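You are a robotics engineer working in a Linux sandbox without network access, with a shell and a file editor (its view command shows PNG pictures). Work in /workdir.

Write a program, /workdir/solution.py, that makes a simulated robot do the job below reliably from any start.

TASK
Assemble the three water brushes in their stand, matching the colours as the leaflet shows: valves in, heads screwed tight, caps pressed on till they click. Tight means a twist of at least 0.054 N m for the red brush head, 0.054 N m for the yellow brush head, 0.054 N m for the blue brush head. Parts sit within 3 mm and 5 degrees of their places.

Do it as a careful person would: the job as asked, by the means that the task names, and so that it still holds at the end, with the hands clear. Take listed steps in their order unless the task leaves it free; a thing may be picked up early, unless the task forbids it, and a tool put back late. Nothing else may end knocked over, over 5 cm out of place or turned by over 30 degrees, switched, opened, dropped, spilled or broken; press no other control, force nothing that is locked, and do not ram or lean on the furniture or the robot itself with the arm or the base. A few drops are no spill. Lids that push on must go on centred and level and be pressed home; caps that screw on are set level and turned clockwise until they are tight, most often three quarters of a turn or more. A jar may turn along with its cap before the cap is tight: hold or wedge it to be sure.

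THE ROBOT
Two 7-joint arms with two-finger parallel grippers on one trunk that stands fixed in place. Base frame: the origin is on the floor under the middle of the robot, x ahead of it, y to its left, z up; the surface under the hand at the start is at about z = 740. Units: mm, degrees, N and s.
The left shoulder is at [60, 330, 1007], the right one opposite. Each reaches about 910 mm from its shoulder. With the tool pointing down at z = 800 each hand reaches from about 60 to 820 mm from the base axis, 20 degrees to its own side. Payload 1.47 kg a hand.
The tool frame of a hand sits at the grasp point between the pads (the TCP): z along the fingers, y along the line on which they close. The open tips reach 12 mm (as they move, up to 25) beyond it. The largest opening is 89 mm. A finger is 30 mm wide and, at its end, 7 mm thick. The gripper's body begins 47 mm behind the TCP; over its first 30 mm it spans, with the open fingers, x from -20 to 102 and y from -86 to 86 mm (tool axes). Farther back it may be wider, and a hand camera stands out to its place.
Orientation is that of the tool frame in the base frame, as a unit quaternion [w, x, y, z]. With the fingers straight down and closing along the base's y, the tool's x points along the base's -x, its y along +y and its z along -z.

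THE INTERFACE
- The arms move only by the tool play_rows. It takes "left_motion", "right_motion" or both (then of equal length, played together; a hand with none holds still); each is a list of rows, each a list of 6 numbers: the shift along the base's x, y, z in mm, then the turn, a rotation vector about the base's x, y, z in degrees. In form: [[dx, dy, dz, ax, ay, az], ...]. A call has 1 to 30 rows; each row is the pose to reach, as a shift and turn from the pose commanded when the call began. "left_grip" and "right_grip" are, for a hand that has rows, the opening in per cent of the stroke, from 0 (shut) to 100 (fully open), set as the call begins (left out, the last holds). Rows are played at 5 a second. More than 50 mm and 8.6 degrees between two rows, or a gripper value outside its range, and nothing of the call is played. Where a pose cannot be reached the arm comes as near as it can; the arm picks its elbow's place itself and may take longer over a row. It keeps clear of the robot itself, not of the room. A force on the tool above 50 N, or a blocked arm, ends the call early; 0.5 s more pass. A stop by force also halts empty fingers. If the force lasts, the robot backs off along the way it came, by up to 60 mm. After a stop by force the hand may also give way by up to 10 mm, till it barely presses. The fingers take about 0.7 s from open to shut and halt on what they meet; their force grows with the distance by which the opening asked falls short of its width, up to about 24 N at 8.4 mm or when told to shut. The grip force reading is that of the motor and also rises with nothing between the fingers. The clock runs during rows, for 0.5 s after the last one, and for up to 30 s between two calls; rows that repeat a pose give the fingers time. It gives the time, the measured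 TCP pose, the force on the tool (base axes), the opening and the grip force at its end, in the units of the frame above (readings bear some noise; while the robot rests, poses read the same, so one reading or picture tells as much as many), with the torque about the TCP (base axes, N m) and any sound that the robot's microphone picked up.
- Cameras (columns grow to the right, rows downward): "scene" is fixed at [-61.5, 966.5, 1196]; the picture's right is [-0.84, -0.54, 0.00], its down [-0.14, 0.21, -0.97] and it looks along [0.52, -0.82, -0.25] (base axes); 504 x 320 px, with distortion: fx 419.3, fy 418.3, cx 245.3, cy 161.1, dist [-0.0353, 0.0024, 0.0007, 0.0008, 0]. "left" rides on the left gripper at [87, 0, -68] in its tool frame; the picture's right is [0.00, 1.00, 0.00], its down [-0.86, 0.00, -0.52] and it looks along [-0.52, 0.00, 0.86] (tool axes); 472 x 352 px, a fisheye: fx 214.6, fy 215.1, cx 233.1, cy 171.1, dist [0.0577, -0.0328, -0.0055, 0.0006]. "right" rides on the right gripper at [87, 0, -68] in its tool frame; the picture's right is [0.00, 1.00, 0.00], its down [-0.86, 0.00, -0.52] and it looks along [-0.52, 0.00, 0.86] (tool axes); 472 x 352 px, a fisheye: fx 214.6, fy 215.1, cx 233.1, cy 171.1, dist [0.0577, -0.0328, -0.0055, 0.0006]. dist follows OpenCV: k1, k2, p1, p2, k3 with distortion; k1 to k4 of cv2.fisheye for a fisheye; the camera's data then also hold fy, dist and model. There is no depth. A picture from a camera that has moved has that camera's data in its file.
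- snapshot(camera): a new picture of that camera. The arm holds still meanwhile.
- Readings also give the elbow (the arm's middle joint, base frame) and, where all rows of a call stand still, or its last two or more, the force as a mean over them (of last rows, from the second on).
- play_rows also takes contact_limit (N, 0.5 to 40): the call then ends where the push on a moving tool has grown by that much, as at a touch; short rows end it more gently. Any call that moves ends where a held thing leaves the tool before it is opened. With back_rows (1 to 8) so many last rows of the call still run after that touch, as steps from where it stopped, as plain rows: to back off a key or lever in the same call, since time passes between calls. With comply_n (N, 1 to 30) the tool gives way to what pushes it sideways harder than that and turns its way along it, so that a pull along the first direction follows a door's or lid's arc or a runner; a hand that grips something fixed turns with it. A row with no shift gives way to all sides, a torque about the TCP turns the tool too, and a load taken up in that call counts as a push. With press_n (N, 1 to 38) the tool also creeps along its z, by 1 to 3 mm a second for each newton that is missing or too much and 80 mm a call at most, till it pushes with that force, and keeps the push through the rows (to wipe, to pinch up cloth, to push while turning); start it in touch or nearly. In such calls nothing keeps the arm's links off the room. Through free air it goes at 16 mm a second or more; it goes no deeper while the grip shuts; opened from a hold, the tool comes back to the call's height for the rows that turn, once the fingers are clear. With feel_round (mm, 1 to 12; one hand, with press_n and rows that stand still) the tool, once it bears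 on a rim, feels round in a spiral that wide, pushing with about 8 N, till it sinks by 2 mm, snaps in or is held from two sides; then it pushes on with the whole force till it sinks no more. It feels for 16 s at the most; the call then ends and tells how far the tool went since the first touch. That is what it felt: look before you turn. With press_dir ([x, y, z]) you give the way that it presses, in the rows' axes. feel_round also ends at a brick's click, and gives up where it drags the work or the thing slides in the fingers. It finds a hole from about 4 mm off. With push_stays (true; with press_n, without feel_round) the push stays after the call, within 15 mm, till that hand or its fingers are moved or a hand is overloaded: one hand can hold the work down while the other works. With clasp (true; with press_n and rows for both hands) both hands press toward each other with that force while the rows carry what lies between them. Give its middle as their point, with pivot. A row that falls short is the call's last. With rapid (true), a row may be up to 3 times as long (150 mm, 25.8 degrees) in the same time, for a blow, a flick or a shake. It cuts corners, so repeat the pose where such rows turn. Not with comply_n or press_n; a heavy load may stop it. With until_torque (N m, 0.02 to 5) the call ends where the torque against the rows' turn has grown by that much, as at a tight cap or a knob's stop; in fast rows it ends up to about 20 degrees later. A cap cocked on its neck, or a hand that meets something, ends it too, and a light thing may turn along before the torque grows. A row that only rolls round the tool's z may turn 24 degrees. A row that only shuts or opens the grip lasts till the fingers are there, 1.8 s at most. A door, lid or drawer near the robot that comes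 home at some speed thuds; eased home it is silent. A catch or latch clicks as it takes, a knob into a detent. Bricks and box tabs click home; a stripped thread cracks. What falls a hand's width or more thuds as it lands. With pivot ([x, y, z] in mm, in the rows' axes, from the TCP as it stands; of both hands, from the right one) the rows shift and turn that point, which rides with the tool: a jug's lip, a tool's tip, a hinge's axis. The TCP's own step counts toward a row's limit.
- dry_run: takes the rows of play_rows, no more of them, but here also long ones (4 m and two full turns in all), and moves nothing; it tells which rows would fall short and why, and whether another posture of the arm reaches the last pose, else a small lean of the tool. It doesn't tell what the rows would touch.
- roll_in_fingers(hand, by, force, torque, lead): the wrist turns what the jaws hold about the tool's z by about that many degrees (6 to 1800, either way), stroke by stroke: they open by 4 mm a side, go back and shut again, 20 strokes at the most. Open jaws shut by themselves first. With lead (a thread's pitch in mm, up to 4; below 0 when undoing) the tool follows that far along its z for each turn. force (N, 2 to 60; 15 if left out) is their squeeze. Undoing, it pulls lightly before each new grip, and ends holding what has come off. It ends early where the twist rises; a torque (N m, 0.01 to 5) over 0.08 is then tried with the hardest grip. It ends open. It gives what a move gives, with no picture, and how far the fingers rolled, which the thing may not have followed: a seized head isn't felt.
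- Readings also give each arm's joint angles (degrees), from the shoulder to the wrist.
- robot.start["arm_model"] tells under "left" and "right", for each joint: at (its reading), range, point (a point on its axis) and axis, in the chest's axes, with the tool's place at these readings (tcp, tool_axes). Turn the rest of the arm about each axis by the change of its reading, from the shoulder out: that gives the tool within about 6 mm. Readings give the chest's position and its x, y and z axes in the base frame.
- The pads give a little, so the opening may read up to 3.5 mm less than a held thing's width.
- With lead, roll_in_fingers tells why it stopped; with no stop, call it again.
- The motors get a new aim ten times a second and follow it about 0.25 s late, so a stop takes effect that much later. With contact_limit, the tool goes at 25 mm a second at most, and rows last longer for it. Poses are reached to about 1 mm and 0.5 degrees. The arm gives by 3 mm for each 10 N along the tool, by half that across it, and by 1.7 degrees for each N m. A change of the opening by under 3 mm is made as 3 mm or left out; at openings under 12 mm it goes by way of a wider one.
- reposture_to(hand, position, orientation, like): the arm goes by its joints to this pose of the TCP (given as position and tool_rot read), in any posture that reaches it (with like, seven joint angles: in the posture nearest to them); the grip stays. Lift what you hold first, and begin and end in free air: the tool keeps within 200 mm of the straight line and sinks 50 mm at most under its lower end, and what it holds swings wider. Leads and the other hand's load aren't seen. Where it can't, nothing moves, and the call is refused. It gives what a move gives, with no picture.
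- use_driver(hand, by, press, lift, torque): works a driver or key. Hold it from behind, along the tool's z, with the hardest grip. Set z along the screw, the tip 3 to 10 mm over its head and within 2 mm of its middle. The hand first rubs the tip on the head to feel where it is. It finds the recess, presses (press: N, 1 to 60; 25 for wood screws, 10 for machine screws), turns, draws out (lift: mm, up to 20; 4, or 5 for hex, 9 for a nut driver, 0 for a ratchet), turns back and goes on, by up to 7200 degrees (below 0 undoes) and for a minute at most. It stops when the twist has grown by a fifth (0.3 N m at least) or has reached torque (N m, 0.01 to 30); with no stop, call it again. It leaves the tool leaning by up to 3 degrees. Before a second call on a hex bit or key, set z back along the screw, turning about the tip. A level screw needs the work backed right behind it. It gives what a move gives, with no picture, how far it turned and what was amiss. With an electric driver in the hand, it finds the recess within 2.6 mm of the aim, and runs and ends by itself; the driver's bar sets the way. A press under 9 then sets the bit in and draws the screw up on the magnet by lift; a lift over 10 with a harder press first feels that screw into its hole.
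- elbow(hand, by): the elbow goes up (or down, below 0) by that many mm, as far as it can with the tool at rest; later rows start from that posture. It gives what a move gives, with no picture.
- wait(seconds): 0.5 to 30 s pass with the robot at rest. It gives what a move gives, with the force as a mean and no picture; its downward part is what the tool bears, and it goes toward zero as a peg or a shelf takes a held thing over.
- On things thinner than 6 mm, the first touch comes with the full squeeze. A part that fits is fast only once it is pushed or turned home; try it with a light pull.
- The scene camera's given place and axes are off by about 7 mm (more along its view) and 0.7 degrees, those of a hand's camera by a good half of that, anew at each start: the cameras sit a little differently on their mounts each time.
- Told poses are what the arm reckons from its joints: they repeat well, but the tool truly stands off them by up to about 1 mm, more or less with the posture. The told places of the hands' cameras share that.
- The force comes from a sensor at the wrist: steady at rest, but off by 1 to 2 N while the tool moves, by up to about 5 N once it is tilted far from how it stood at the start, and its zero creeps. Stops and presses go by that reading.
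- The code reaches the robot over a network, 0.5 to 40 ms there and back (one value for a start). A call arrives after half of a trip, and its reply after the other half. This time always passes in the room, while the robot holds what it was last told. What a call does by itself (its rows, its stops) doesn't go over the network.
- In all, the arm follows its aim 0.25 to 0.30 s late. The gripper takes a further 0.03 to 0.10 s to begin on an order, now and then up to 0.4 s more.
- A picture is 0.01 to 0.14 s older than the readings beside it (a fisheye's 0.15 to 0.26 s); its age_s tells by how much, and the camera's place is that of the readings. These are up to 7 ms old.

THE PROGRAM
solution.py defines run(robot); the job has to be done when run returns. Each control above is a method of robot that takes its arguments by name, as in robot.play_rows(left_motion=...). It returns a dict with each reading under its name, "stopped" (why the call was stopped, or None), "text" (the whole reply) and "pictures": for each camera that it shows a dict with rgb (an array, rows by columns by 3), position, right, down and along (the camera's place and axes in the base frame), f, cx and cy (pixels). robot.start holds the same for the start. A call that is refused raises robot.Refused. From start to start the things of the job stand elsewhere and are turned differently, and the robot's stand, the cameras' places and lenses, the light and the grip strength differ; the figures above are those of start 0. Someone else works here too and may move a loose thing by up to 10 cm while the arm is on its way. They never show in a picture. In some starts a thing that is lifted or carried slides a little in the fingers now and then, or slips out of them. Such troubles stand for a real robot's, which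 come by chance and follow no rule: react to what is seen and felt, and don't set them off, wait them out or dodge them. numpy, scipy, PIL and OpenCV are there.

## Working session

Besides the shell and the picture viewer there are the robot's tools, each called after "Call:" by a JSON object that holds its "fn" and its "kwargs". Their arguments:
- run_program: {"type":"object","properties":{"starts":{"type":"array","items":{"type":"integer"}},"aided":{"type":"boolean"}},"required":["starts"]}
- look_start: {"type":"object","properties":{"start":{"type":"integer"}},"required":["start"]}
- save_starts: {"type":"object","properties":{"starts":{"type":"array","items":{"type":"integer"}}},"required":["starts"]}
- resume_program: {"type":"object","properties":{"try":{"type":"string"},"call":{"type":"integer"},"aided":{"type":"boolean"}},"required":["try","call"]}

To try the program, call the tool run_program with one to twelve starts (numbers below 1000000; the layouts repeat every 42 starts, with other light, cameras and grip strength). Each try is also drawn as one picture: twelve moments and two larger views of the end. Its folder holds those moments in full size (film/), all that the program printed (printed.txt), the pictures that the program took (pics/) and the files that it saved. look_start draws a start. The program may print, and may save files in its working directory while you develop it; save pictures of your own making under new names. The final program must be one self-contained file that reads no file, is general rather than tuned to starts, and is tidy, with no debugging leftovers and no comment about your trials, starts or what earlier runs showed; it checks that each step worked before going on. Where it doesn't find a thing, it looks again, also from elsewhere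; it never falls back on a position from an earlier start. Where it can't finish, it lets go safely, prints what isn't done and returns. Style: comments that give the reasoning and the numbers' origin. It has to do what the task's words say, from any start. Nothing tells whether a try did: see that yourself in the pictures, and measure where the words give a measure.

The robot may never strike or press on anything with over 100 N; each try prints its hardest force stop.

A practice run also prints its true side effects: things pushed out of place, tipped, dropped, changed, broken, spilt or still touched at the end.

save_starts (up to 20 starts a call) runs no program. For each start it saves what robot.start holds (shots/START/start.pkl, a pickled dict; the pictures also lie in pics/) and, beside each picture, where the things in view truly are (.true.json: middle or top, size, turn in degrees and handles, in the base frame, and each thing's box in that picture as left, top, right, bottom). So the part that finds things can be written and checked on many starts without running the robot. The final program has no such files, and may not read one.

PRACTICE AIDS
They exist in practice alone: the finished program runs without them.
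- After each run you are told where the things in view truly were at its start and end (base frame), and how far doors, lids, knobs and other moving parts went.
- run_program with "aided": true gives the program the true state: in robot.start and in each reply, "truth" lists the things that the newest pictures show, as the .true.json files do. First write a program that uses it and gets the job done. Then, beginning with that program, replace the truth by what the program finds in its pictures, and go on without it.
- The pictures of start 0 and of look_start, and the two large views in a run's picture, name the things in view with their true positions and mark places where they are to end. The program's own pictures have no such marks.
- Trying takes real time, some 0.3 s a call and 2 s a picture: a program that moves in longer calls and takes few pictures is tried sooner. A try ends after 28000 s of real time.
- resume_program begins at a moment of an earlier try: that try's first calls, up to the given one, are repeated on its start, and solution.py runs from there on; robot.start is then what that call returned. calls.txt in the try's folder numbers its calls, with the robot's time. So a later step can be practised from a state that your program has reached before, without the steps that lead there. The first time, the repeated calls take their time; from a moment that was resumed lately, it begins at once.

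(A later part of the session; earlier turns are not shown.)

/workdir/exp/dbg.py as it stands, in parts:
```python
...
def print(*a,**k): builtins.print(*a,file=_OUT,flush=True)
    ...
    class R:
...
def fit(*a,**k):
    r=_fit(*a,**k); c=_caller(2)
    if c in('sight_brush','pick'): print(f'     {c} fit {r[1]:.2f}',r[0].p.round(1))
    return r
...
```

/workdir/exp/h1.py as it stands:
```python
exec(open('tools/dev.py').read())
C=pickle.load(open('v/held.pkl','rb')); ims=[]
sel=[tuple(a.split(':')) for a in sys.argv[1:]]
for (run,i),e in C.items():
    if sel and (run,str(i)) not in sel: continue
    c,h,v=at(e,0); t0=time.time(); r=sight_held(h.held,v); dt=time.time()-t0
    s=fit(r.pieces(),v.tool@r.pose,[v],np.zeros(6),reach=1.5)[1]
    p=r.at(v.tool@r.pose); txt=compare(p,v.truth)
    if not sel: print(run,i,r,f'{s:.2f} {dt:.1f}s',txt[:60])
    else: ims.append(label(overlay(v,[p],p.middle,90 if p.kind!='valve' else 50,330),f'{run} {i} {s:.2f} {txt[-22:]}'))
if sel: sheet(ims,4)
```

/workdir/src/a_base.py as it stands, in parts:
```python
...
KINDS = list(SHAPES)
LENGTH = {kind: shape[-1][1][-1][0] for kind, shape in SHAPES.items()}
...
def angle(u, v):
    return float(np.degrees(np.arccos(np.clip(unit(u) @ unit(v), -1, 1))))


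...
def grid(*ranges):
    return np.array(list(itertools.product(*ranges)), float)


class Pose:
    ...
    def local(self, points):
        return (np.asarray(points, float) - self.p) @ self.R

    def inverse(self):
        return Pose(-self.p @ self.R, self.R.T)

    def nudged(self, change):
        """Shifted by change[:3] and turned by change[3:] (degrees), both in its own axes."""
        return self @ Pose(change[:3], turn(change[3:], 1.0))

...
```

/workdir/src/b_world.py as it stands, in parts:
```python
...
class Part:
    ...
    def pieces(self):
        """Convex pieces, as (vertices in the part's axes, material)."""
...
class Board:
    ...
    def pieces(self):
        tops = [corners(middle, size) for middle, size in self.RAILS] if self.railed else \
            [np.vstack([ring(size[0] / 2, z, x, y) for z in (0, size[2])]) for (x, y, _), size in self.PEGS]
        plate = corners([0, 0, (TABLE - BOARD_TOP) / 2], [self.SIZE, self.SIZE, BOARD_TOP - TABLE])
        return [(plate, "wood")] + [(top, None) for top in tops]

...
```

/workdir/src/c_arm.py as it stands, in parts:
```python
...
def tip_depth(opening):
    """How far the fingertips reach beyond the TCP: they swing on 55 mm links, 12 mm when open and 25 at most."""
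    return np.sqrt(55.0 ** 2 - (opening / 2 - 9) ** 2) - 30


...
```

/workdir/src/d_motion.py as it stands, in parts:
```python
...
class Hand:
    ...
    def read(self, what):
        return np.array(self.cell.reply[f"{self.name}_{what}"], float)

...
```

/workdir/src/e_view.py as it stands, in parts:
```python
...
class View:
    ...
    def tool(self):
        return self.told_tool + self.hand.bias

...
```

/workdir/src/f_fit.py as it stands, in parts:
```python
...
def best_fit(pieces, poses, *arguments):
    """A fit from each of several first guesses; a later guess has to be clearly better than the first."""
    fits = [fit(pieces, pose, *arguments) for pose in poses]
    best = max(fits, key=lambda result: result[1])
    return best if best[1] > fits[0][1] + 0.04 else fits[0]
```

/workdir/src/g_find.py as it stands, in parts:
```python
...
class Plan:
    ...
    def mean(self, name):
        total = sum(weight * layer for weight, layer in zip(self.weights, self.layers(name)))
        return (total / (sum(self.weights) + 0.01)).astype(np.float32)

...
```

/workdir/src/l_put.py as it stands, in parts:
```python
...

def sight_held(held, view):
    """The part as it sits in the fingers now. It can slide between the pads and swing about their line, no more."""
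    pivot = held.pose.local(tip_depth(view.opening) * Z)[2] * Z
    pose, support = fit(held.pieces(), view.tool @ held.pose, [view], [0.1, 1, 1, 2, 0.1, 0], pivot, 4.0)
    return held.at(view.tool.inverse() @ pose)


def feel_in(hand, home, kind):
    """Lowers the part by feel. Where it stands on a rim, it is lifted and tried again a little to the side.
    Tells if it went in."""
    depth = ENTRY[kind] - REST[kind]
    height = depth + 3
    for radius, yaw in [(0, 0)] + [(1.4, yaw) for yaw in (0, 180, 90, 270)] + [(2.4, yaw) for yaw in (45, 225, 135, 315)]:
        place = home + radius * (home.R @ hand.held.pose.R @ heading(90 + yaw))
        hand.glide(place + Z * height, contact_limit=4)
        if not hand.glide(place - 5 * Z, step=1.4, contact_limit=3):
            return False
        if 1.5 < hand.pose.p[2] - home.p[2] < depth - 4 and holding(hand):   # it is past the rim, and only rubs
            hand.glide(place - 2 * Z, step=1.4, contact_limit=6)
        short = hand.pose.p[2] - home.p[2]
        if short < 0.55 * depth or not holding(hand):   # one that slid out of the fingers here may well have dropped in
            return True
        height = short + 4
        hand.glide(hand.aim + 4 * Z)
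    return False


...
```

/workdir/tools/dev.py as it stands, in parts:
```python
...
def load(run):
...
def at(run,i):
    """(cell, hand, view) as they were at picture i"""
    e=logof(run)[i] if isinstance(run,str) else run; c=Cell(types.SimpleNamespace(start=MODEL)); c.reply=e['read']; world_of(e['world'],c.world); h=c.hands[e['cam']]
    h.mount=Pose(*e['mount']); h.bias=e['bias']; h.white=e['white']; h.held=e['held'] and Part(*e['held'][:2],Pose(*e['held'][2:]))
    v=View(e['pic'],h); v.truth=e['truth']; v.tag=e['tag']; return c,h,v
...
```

```bash
cd /workdir && export OMP_NUM_THREADS=1 && python exp/h1.py 020_start1:79 020_start1:80 020_start3:41 020_start3:42 020_start3:173 020_start3:174 020_start4:98 020_start4:93 020_start0:17 020_start0:24 020_start3:69 020_start1:35; grep -B8 "PUT yellow cap" runs/020_start3/trace.txt | grep "PICK\|examined" | cut -c1-150; grep -B8 "PUT valve yellow t=382" runs/020_start3/trace.txt | grep "PICK\|examined" | cut -c1-150; grep -B8 "PUT valve blue t=611" runs/020_start1/trace.txt | grep "PICK\|examined" | cut -c1-150
```

```text
   examined yellow cap [ 670.5 -126.3  758.4] [-0.33 -0.94  0.  ] err [0.5 0.7 0.4] tilt 90/89
PICK yellow cap right t=1632.7 pitch 70 side 1 tip [-1.5 28. ] open 28.0 merit 1.28 tilt 20
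   examined valve [677.2 125.9 754.4] [ 0.76 -0.22  0.62] err [-4.3  1.3  2.1] tilt 52/0
PICK valve left t=368.0 pitch 70 side 1 tip [-7.5 26. ] open 20.4 merit 1.01 tilt 18
   examined valve [694.5 386.2 754.4] [0.67 0.27 0.69] err [-3.9 -2.3  2. ] tilt 46/0
PICK valve left t=593.9 pitch 80 side 1 tip [-6. 26.] open 20.4 merit 0.93 tilt 37
```

View /workdir/v/a.png

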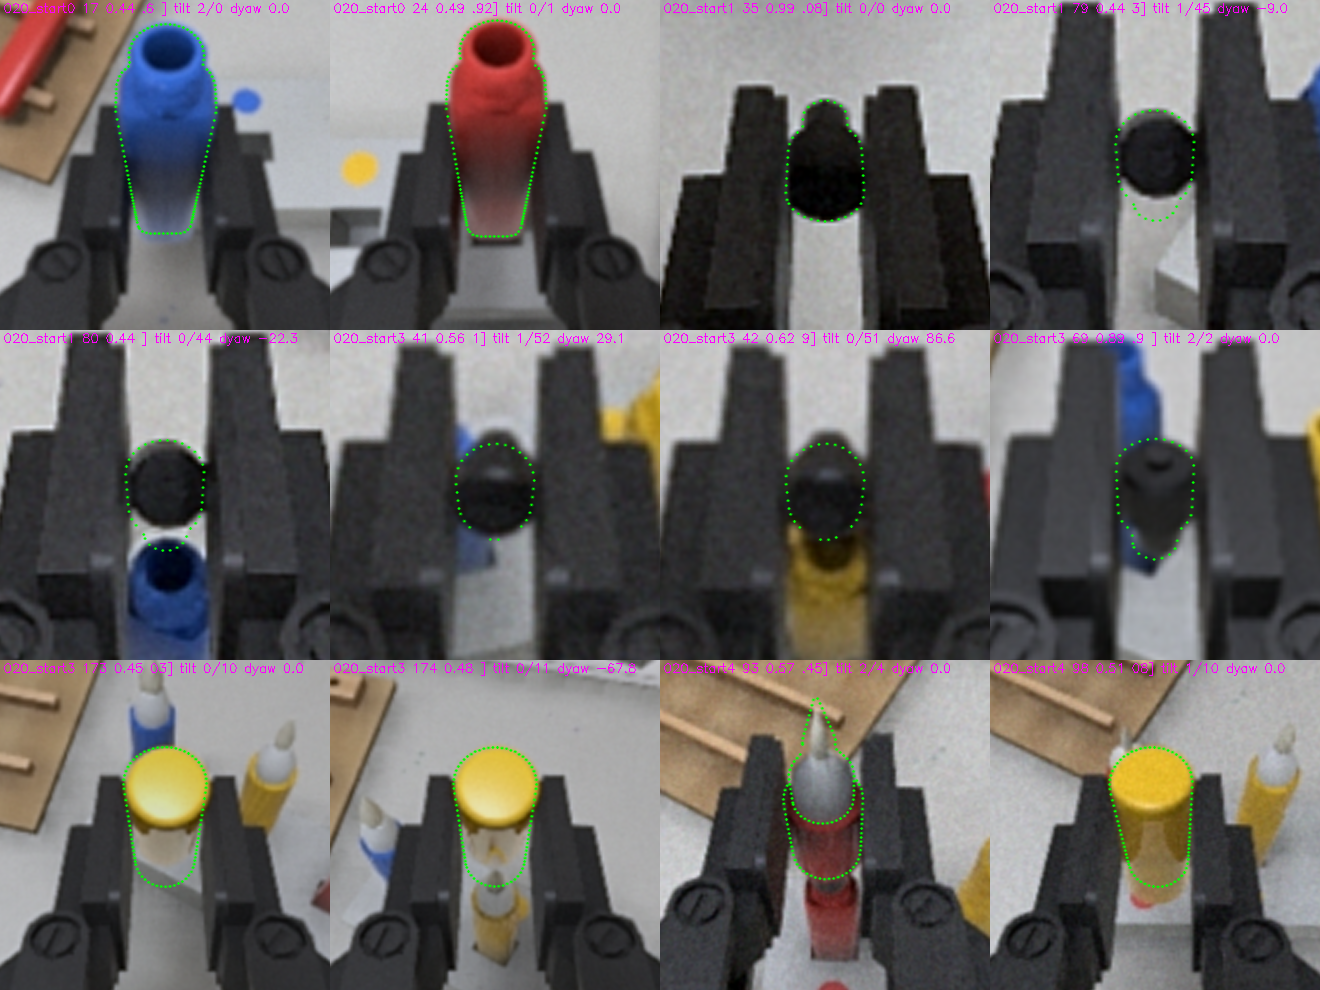

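```bash
cd /workdir && export OMP_NUM_THREADS=1 && python - <<'E'
import re
s=open('src/l_put.py').read()
old=s[s.index('def sight_held'):s.index('def feel_in')]
new='''def sight_held(held, view):
    """The part as it sits in the fingers now. It can slide between the pads and swing about their line, no more."""
    pivot = held.pose.local(tip_depth(view.opening) * Z)[2] * Z
    reach = LENGTH[held.kind] / 2
    slips = [(0, 0, np.degrees(at_foot / reach)) for at_foot in (0, 3, -3, 6, -6, 9, -9)] \\
        + [(out, along, 0) for out, along in grid((0, 4, -4), (0, 4, -4, 8, -8))[1:]]
    guesses = [(view.tool @ held.pose).nudged([0, out, pivot[2] + along, swing, 0, 0]).nudged([*-pivot, 0, 0, 0])
               for out, along, swing in slips]
    pose, _ = best_fit(held.pieces(), guesses, [view], [0.1, 1, 1, 2, 0.1, 0], pivot, 4.0)
    return held.at(view.tool.inverse() @ pose)


'''
open('src/l_put.py','w').write(s.replace(old,new))
E
cat > exp/h2.py <<'E'
exec(open('tools/dev.py').read())
C=pickle.load(open('v/held.pkl','rb')); import collections; R=collections.defaultdict(list)
for (run,i),e in C.items():
    c,h,v=at(e,0); t0=time.time(); r=sight_held(h.held,v); dt=time.time()-t0
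    s=fit(r.pieces(),v.tool@r.pose,[v],np.zeros(6),reach=1.5)[1]; s0=fit(r.pieces(),v.tool@h.held.pose,[v],[0.1,1,1,2,0.1,0],reach=4)[1]
    p=r.at(v.tool@r.pose); ts=[t for t in v.truth if 'centre' in t and p.kind in t['name'] and (p.colour or '') in t['name']]
    if not ts: continue
    L={'red':58,'yellow':60,'blue':63}[p.colour] if p.kind=='head' else LENGTH[p.kind]; m=p.pose(L/2*Z)
    t=min(ts,key=lambda t:np.linalg.norm(m-t['centre'])); err=m-t['centre']; tilt=angle(p.pose.axis,Z)
    bad=np.linalg.norm(err)>2.5 or abs(tilt-t['tilt'])>3.5
    R[p.kind].append((np.linalg.norm(err),abs(tilt-t['tilt']),bad))
    if bad or t['tilt']>3: print('BAD' if bad else 'ok ',run,i,r,f'{s0:.2f}->{s:.2f} {dt:.1f}s',err.round(1),f"tilt {tilt:.0f}/{t['tilt']}")
for k,a in R.items(): print(k,len(a),np.mean(a,0))
E
python exp/h2.py
```

```text
BAD 020_start0 46 yellow barrel 0.25->0.34 0.3s [7.  3.8 1.1] tilt 11/0
BAD 020_start0 47 yellow barrel 0.41->0.36 0.3s [ 2.5  2.2 -0.8] tilt 2/0
BAD 020_start0 52 valve 0.81->0.90 0.3s [-2.7  3.1 -3.7] tilt 1/0
BAD 020_start0 53 valve 0.90->0.99 0.3s [-2.   4.  -4.1] tilt 0/1
BAD 020_start0 58 valve 0.76->0.98 0.4s [-2.1  2.9 -3.3] tilt 0/0
BAD 020_start0 59 valve 0.65->0.79 0.3s [-1.9  3.  -3.8] tilt 0/1
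BAD 020_start0 64 valve 0.85->0.97 0.3s [-1.4  1.6 -2.1] tilt 0/0
BAD 020_start0 71 yellow head 0.59->0.67 0.4s [ 0.9  1.3 -3.8] tilt 1/0
BAD 020_start0 77 red head 0.57->0.67 0.4s [-0.9 -0.5 -0.2] tilt 5/1
BAD 020_start0 94 yellow cap 0.51->0.57 0.2s [1.4 0.3 0.7] tilt 6/1
BAD 020_start0 103 red cap 0.49->0.52 0.2s [1.8 0.6 1.2] tilt 6/0
BAD 020_start0 104 red cap 0.53->0.57 0.3s [1.4 0.5 0.8] tilt 6/0
BAD 020_start1 18 blue barrel 0.51->0.52 0.3s [-0.2 -4.1 -1.1] tilt 3/1
BAD 020_start1 79 valve 0.47->0.91 0.3s [-1.5 -0.4 -1.6] tilt 15/45
BAD 020_start1 80 valve 0.45->0.93 0.4s [-2.  -0.4 -0.8] tilt 15/44
BAD 020_start1 119 valve 0.43->0.84 0.4s [ 2.3  4.2 -4.7] tilt 0/1
BAD 020_start1 138 blue head 0.52->0.59 0.4s [ 0.1 -2.2  2.8] tilt 1/0
BAD 020_start1 139 blue head 0.57->0.62 0.4s [-0.1  1.  -0.4] tilt 5/1
BAD 020_start1 269 yellow cap 0.46->0.61 0.2s [1.8 1.1 0.2] tilt 8/1
BAD 020_start2 18 blue barrel 0.41->0.50 0.3s [ 0.8 -3.5 -1.6] tilt 3/1
BAD 020_start2 101 yellow head 0.68->0.68 0.6s [-0.8  1.  -2.2] tilt 0/0
BAD 020_start2 112 blue cap 0.46->0.57 0.3s [ 0.1  1.5 -0.3] tilt 7/1
BAD 020_start2 113 blue cap 0.53->0.59 0.3s [0.8 1.2 0.1] tilt 6/1
BAD 020_start2 118 yellow cap 0.51->0.59 0.3s [ 1.1 -0.5  0.7] tilt 6/0
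BAD 020_start2 119 yellow cap 0.44->0.52 0.3s [ 0.8 -0.2  1. ] tilt 6/1
BAD 020_start2 125 red cap 0.81->0.85 0.3s [-3.5 -2.9  1.3] tilt 4/0
BAD 020_start3 41 valve 0.67->0.76 0.4s [-3.6  3.5  5.9] tilt 1/52
BAD 020_start3 42 valve 0.62->0.69 0.3s [-5.   3.3  6. ] tilt 1/51
BAD 020_start3 69 valve 0.89->0.89 0.3s [-2.8  0.1  1.9] tilt 2/2
BAD 020_start3 70 valve 0.68->0.90 0.3s [ 1.7  1.1 -2.9] tilt 0/1
BAD 020_start3 156 red head 0.42->0.48 0.4s [ 1.7  1.9 -4.9] tilt 2/0
BAD 020_start3 173 yellow cap 0.47->0.45 0.2s [-3.8 -0.9  0. ] tilt 0/10
BAD 020_start3 174 yellow cap 0.49->0.48 0.2s [-3.7 -0.3  0.2] tilt 0/11
BAD 020_start3 179 blue cap 0.52->0.54 0.2s [2.2 0.4 1.2] tilt 11/1
BAD 020_start4 40 yellow barrel 0.37->0.48 0.3s [2.6 2.5 0.8] tilt 10/2
BAD 020_start4 41 yellow barrel 0.48->0.67 0.3s [2.6 1.4 0.2] tilt 5/0
BAD 020_start4 62 valve 0.86->0.88 0.3s [ 2.5  1.2 -3.3] tilt 1/0
BAD 020_start4 80 blue head 0.58->0.60 0.4s [ 3.3  1.9 -4.8] tilt 1/0
BAD 020_start4 92 red head 0.66->0.77 0.5s [ 1.6  2.5 -3.5] tilt 1/1
BAD 020_start4 93 red head 0.52->0.68 0.4s [ 0.8  1.1 -4.8] tilt 0/4
BAD 020_start4 98 yellow cap 0.49->0.51 0.2s [1.7 1.9 0.1] tilt 1/10
BAD 020_start4 99 yellow cap 0.50->0.50 0.3s [1.9 1.9 0.7] tilt 0/8
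BAD 020_start5 21 red barrel 0.61->0.70 0.5s [0.1 1.9 2.7] tilt 0/1
BAD 020_start5 162 yellow head 0.73->0.83 0.5s [ 0.9  2.2 -2.3] tilt 1/0
BAD 020_start5 175 red cap 0.53->0.63 0.2s [ 1.1  1.3 -0.2] tilt 5/1
barrel 36 [1.81 1.41 0.19]
valve 38 [2.12 4.59 0.34]
head 32 [1.73 1.1  0.31]
cap 32 [1.52 3.48 0.47]
```

```bash
cd /workdir && export OMP_NUM_THREADS=1 && cat > exp/h3.py <<'E'
exec(open('tools/dev.py').read())
C=pickle.load(open('v/held.pkl','rb')); import collections
rows=[]
for (run,i),e in C.items():
    c,h,v=at(e,0); held=h.held
    ts=[t for t in v.truth if 'centre' in t and held.kind in t['name'] and (held.colour or '') in t['name']]
    if not ts: continue
    L={'red':58,'yellow':60,'blue':63}[held.colour] if held.kind=='head' else LENGTH[held.kind]
    t=min(ts,key=lambda t:np.linalg.norm((v.tool@held.pose)(L/2*Z)-t['centre']))
    pivot=held.pose.local(tip_depth(v.opening)*Z)[2]*Z; out=[]
    for sw in (0,6,-6,12,-12,20,-20)+((32,-32,45,-45) if held.kind=='valve' else ()):
        g=(v.tool@held.pose).nudged([0,0,pivot[2],sw,0,0]).nudged([*-pivot,0,0,0])
        p,s=fit(held.pieces(),g,[v],[0.1,1,1,2,0.1,0],pivot,4.0)
        out.append((s,sw,np.linalg.norm(p(L/2*Z)-t['centre']),angle(p.axis,Z)))
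    b=max(out); rows.append((b[0]-out[0][0],run,i,str(held),out[0],b,t['tilt']))
for r in sorted(rows,reverse=True)[:22]: print(f'{r[0]:.2f}',*r[1:4],np.round(r[4],2),np.round(r[5],2),r[6])
import itertools
for k in KINDS: print(k,np.mean([r[4][2] for r in rows if k in r[3]]),np.mean([r[4][0] for r in rows if k in r[3]]))
E
python exp/h3.py
```

```text
0.46 020_start1 80 valve [0.45 0.   3.52 0.33] [  0.91 -20.     2.05  18.34] 44
0.43 020_start1 79 valve [0.43 0.   3.32 0.73] [  0.86 -20.     2.15  18.66] 45
0.27 020_start0 46 yellow barrel [0.12 0.   5.21 0.22] [  0.39 -20.    11.69  18.19] 0
0.23 020_start4 40 yellow barrel [0.31 0.   1.15 1.51] [  0.53 -12.     4.33  11.04] 2
0.22 020_start3 70 valve [0.7  0.   2.63 0.34] [ 0.92 -6.    1.79  5.43] 1
0.20 020_start4 87 yellow head [0.65 0.   1.37 0.06] [0.85 6.   0.92 5.16] 3
0.19 020_start1 120 valve [0.75 0.   2.38 0.11] [ 0.93 -6.    1.69  4.53] 2
0.16 020_start1 269 yellow cap [0.46 0.   0.71 0.5 ] [  0.62 -12.     2.35   9.67] 1
0.15 020_start4 93 red head [0.56 0.   2.5  1.72] [  0.71 -20.     2.73  19.47] 4
0.15 020_start2 119 yellow cap [0.45 0.   0.8  0.41] [  0.6  -12.     2.25   9.36] 1
0.15 020_start1 119 valve [0.43 0.   2.79 0.8 ] [ 0.58 12.    4.34 11.02] 1
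0.14 020_start4 86 yellow head [0.73 0.   1.6  0.35] [0.88 6.   1.18 4.87] 3
0.13 020_start0 59 valve [0.65 0.   0.84 0.29] [0.78 6.   0.85 6.12] 1
0.13 020_start4 41 yellow barrel [0.53 0.   1.55 1.58] [ 0.66 -6.    2.84  5.07] 0
0.11 020_start5 175 red cap [0.52 0.   1.13 0.29] [ 0.63 -6.    1.6   4.72] 1
0.11 020_start5 168 red head [0.72 0.   1.26 0.32] [0.83 6.   1.46 4.65] 1
0.11 020_start2 112 blue cap [0.48 0.   1.11 0.85] [ 0.59 -6.    1.44  6.5 ] 1
0.11 020_start0 58 valve [0.8  0.   0.81 1.02] [0.9  6.   1.01 6.01] 0
0.10 020_start0 77 red head [0.56 0.   0.86 0.22] [ 0.66 -6.    1.14  5.18] 1
0.10 020_start0 64 valve [0.85 0.   0.85 0.46] [0.94 6.   0.79 5.73] 0
0.09 020_start3 41 valve [0.54 0.   3.45 0.94] [  0.63 -12.     3.48  10.33] 52
0.08 020_start2 113 blue cap [0.53 0.   0.76 0.2 ] [  0.61 -12.     2.22   9.37] 1
barrel 1.4044358722017654 0.4995665618167561
valve 1.2270764502899865 0.8751595778315696
head 0.9581408590284892 0.6081449911991034
cap 1.1234101224972537 0.5788641069640481
```

```bash
cd /workdir && export OMP_NUM_THREADS=1 && python - <<'E'
s=open('src/l_put.py').read()
old=s[s.index('    reach = LENGTH[held.kind] / 2'):s.index('    return held.at(view.tool.inverse() @ pose)')]
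s=s.replace(old,'    pose, _ = fit(held.pieces(), view.tool @ held.pose, [view], [0.1, 1, 1, 2, 0.1, 0], pivot, 4.0)\n')
open('src/l_put.py','w').write(s)
E
cat > tools/moved.py <<'E'
# things whose true place changed between sightings while low on the table
import pickle,sys,glob,numpy as np
for pat in sys.argv[1:]:
  for f in sorted(glob.glob(f'/workdir/runs/{pat}/log.pkl')):
    d=pickle.load(open(f,'rb')); log=d['log'] if isinstance(d,dict) else d; seen={}
    for i,e in enumerate(log):
        for t in e.get('truth') or []:
            if 'centre' not in t: continue
            c=np.array(t['centre']); n=t['name']; multi='valve' in n or 'board' in n
            if c[2]>780 and 'leaflet' not in n and 'shirt' not in n: continue
            old=seen.setdefault(n,[])
            if old and min(np.linalg.norm(c-o) for o in old)>6 and (not multi or len(old)>=(3 if 'valve' in n else 2)):
                print(f.split('/')[-2],i,e['tag'],e['read']['clock'],n,[o.round().tolist() for o in old][-3:],'->',c.tolist(),t.get('tilt'))
            if not old or min(np.linalg.norm(c-o) for o in old)>6: old.append(c)
E
python tools/moved.py '01[0-9]*' '020*' 2>&1 | cut -c1-210
```

```text
018_start3 25 examine 284.1 yellow brush head [[555.0, -221.0, 759.0]] -> [572.0, -272.0, 759.0] 90
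020_start0 29 survey 266.8 yellow water brush barrel [[581.0, 257.0, 768.0]] -> [379.0, 199.0, 747.0] 90
020_start0 100 examine 1205.8 red brush cap [[767.0, -206.0, 750.0]] -> [420.0, -157.0, 750.0] 90
020_start1 81 upright_over 640.3 flow valve [[697.0, 388.0, 751.0], [729.0, 186.0, 760.0], [667.0, 182.0, 760.0]] -> [657.0, -105.0, 755.0] 90
020_start1 116 examine 871.1 flow valve [[729.0, 186.0, 760.0], [667.0, 182.0, 760.0], [657.0, -105.0, 755.0]] -> [421.0, -159.0, 746.0] 90
020_start3 43 upright_over 410.1 flow valve [[680.0, 125.0, 751.0], [682.0, 344.0, 746.0], [615.0, 138.0, 760.0]] -> [695.0, -95.0, 746.0] 90
020_start3 130 examine 973.9 flow valve [[682.0, 344.0, 746.0], [615.0, 138.0, 760.0], [695.0, -95.0, 746.0]] -> [422.0, 200.0, 746.0] 90
020_start3 164 examine 1460.9 water brush stand [[532.0, -1.0, 758.0]] -> [542.0, 0.0, 758.0] 0
020_start4 23 survey 209.9 yellow water brush barrel [[603.0, 344.0, 768.0]] -> [420.0, 200.0, 747.0] 90
020_start4 58 examine 547.2 flow valve [[801.0, 312.0, 746.0], [655.0, 450.0, 746.0], [608.0, 253.0, 760.0]] -> [422.0, 203.0, 746.0] 90
020_start5 17 examine 136.2 red water brush barrel [[664.0, 212.0, 768.0]] -> [420.0, 200.0, 747.0] 90
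020_start5 50 survey 464.2 flow valve [[845.0, 206.0, 746.0], [632.0, 372.0, 760.0], [665.0, 178.0, 760.0]] -> [854.0, 200.0, 746.0] 90
```

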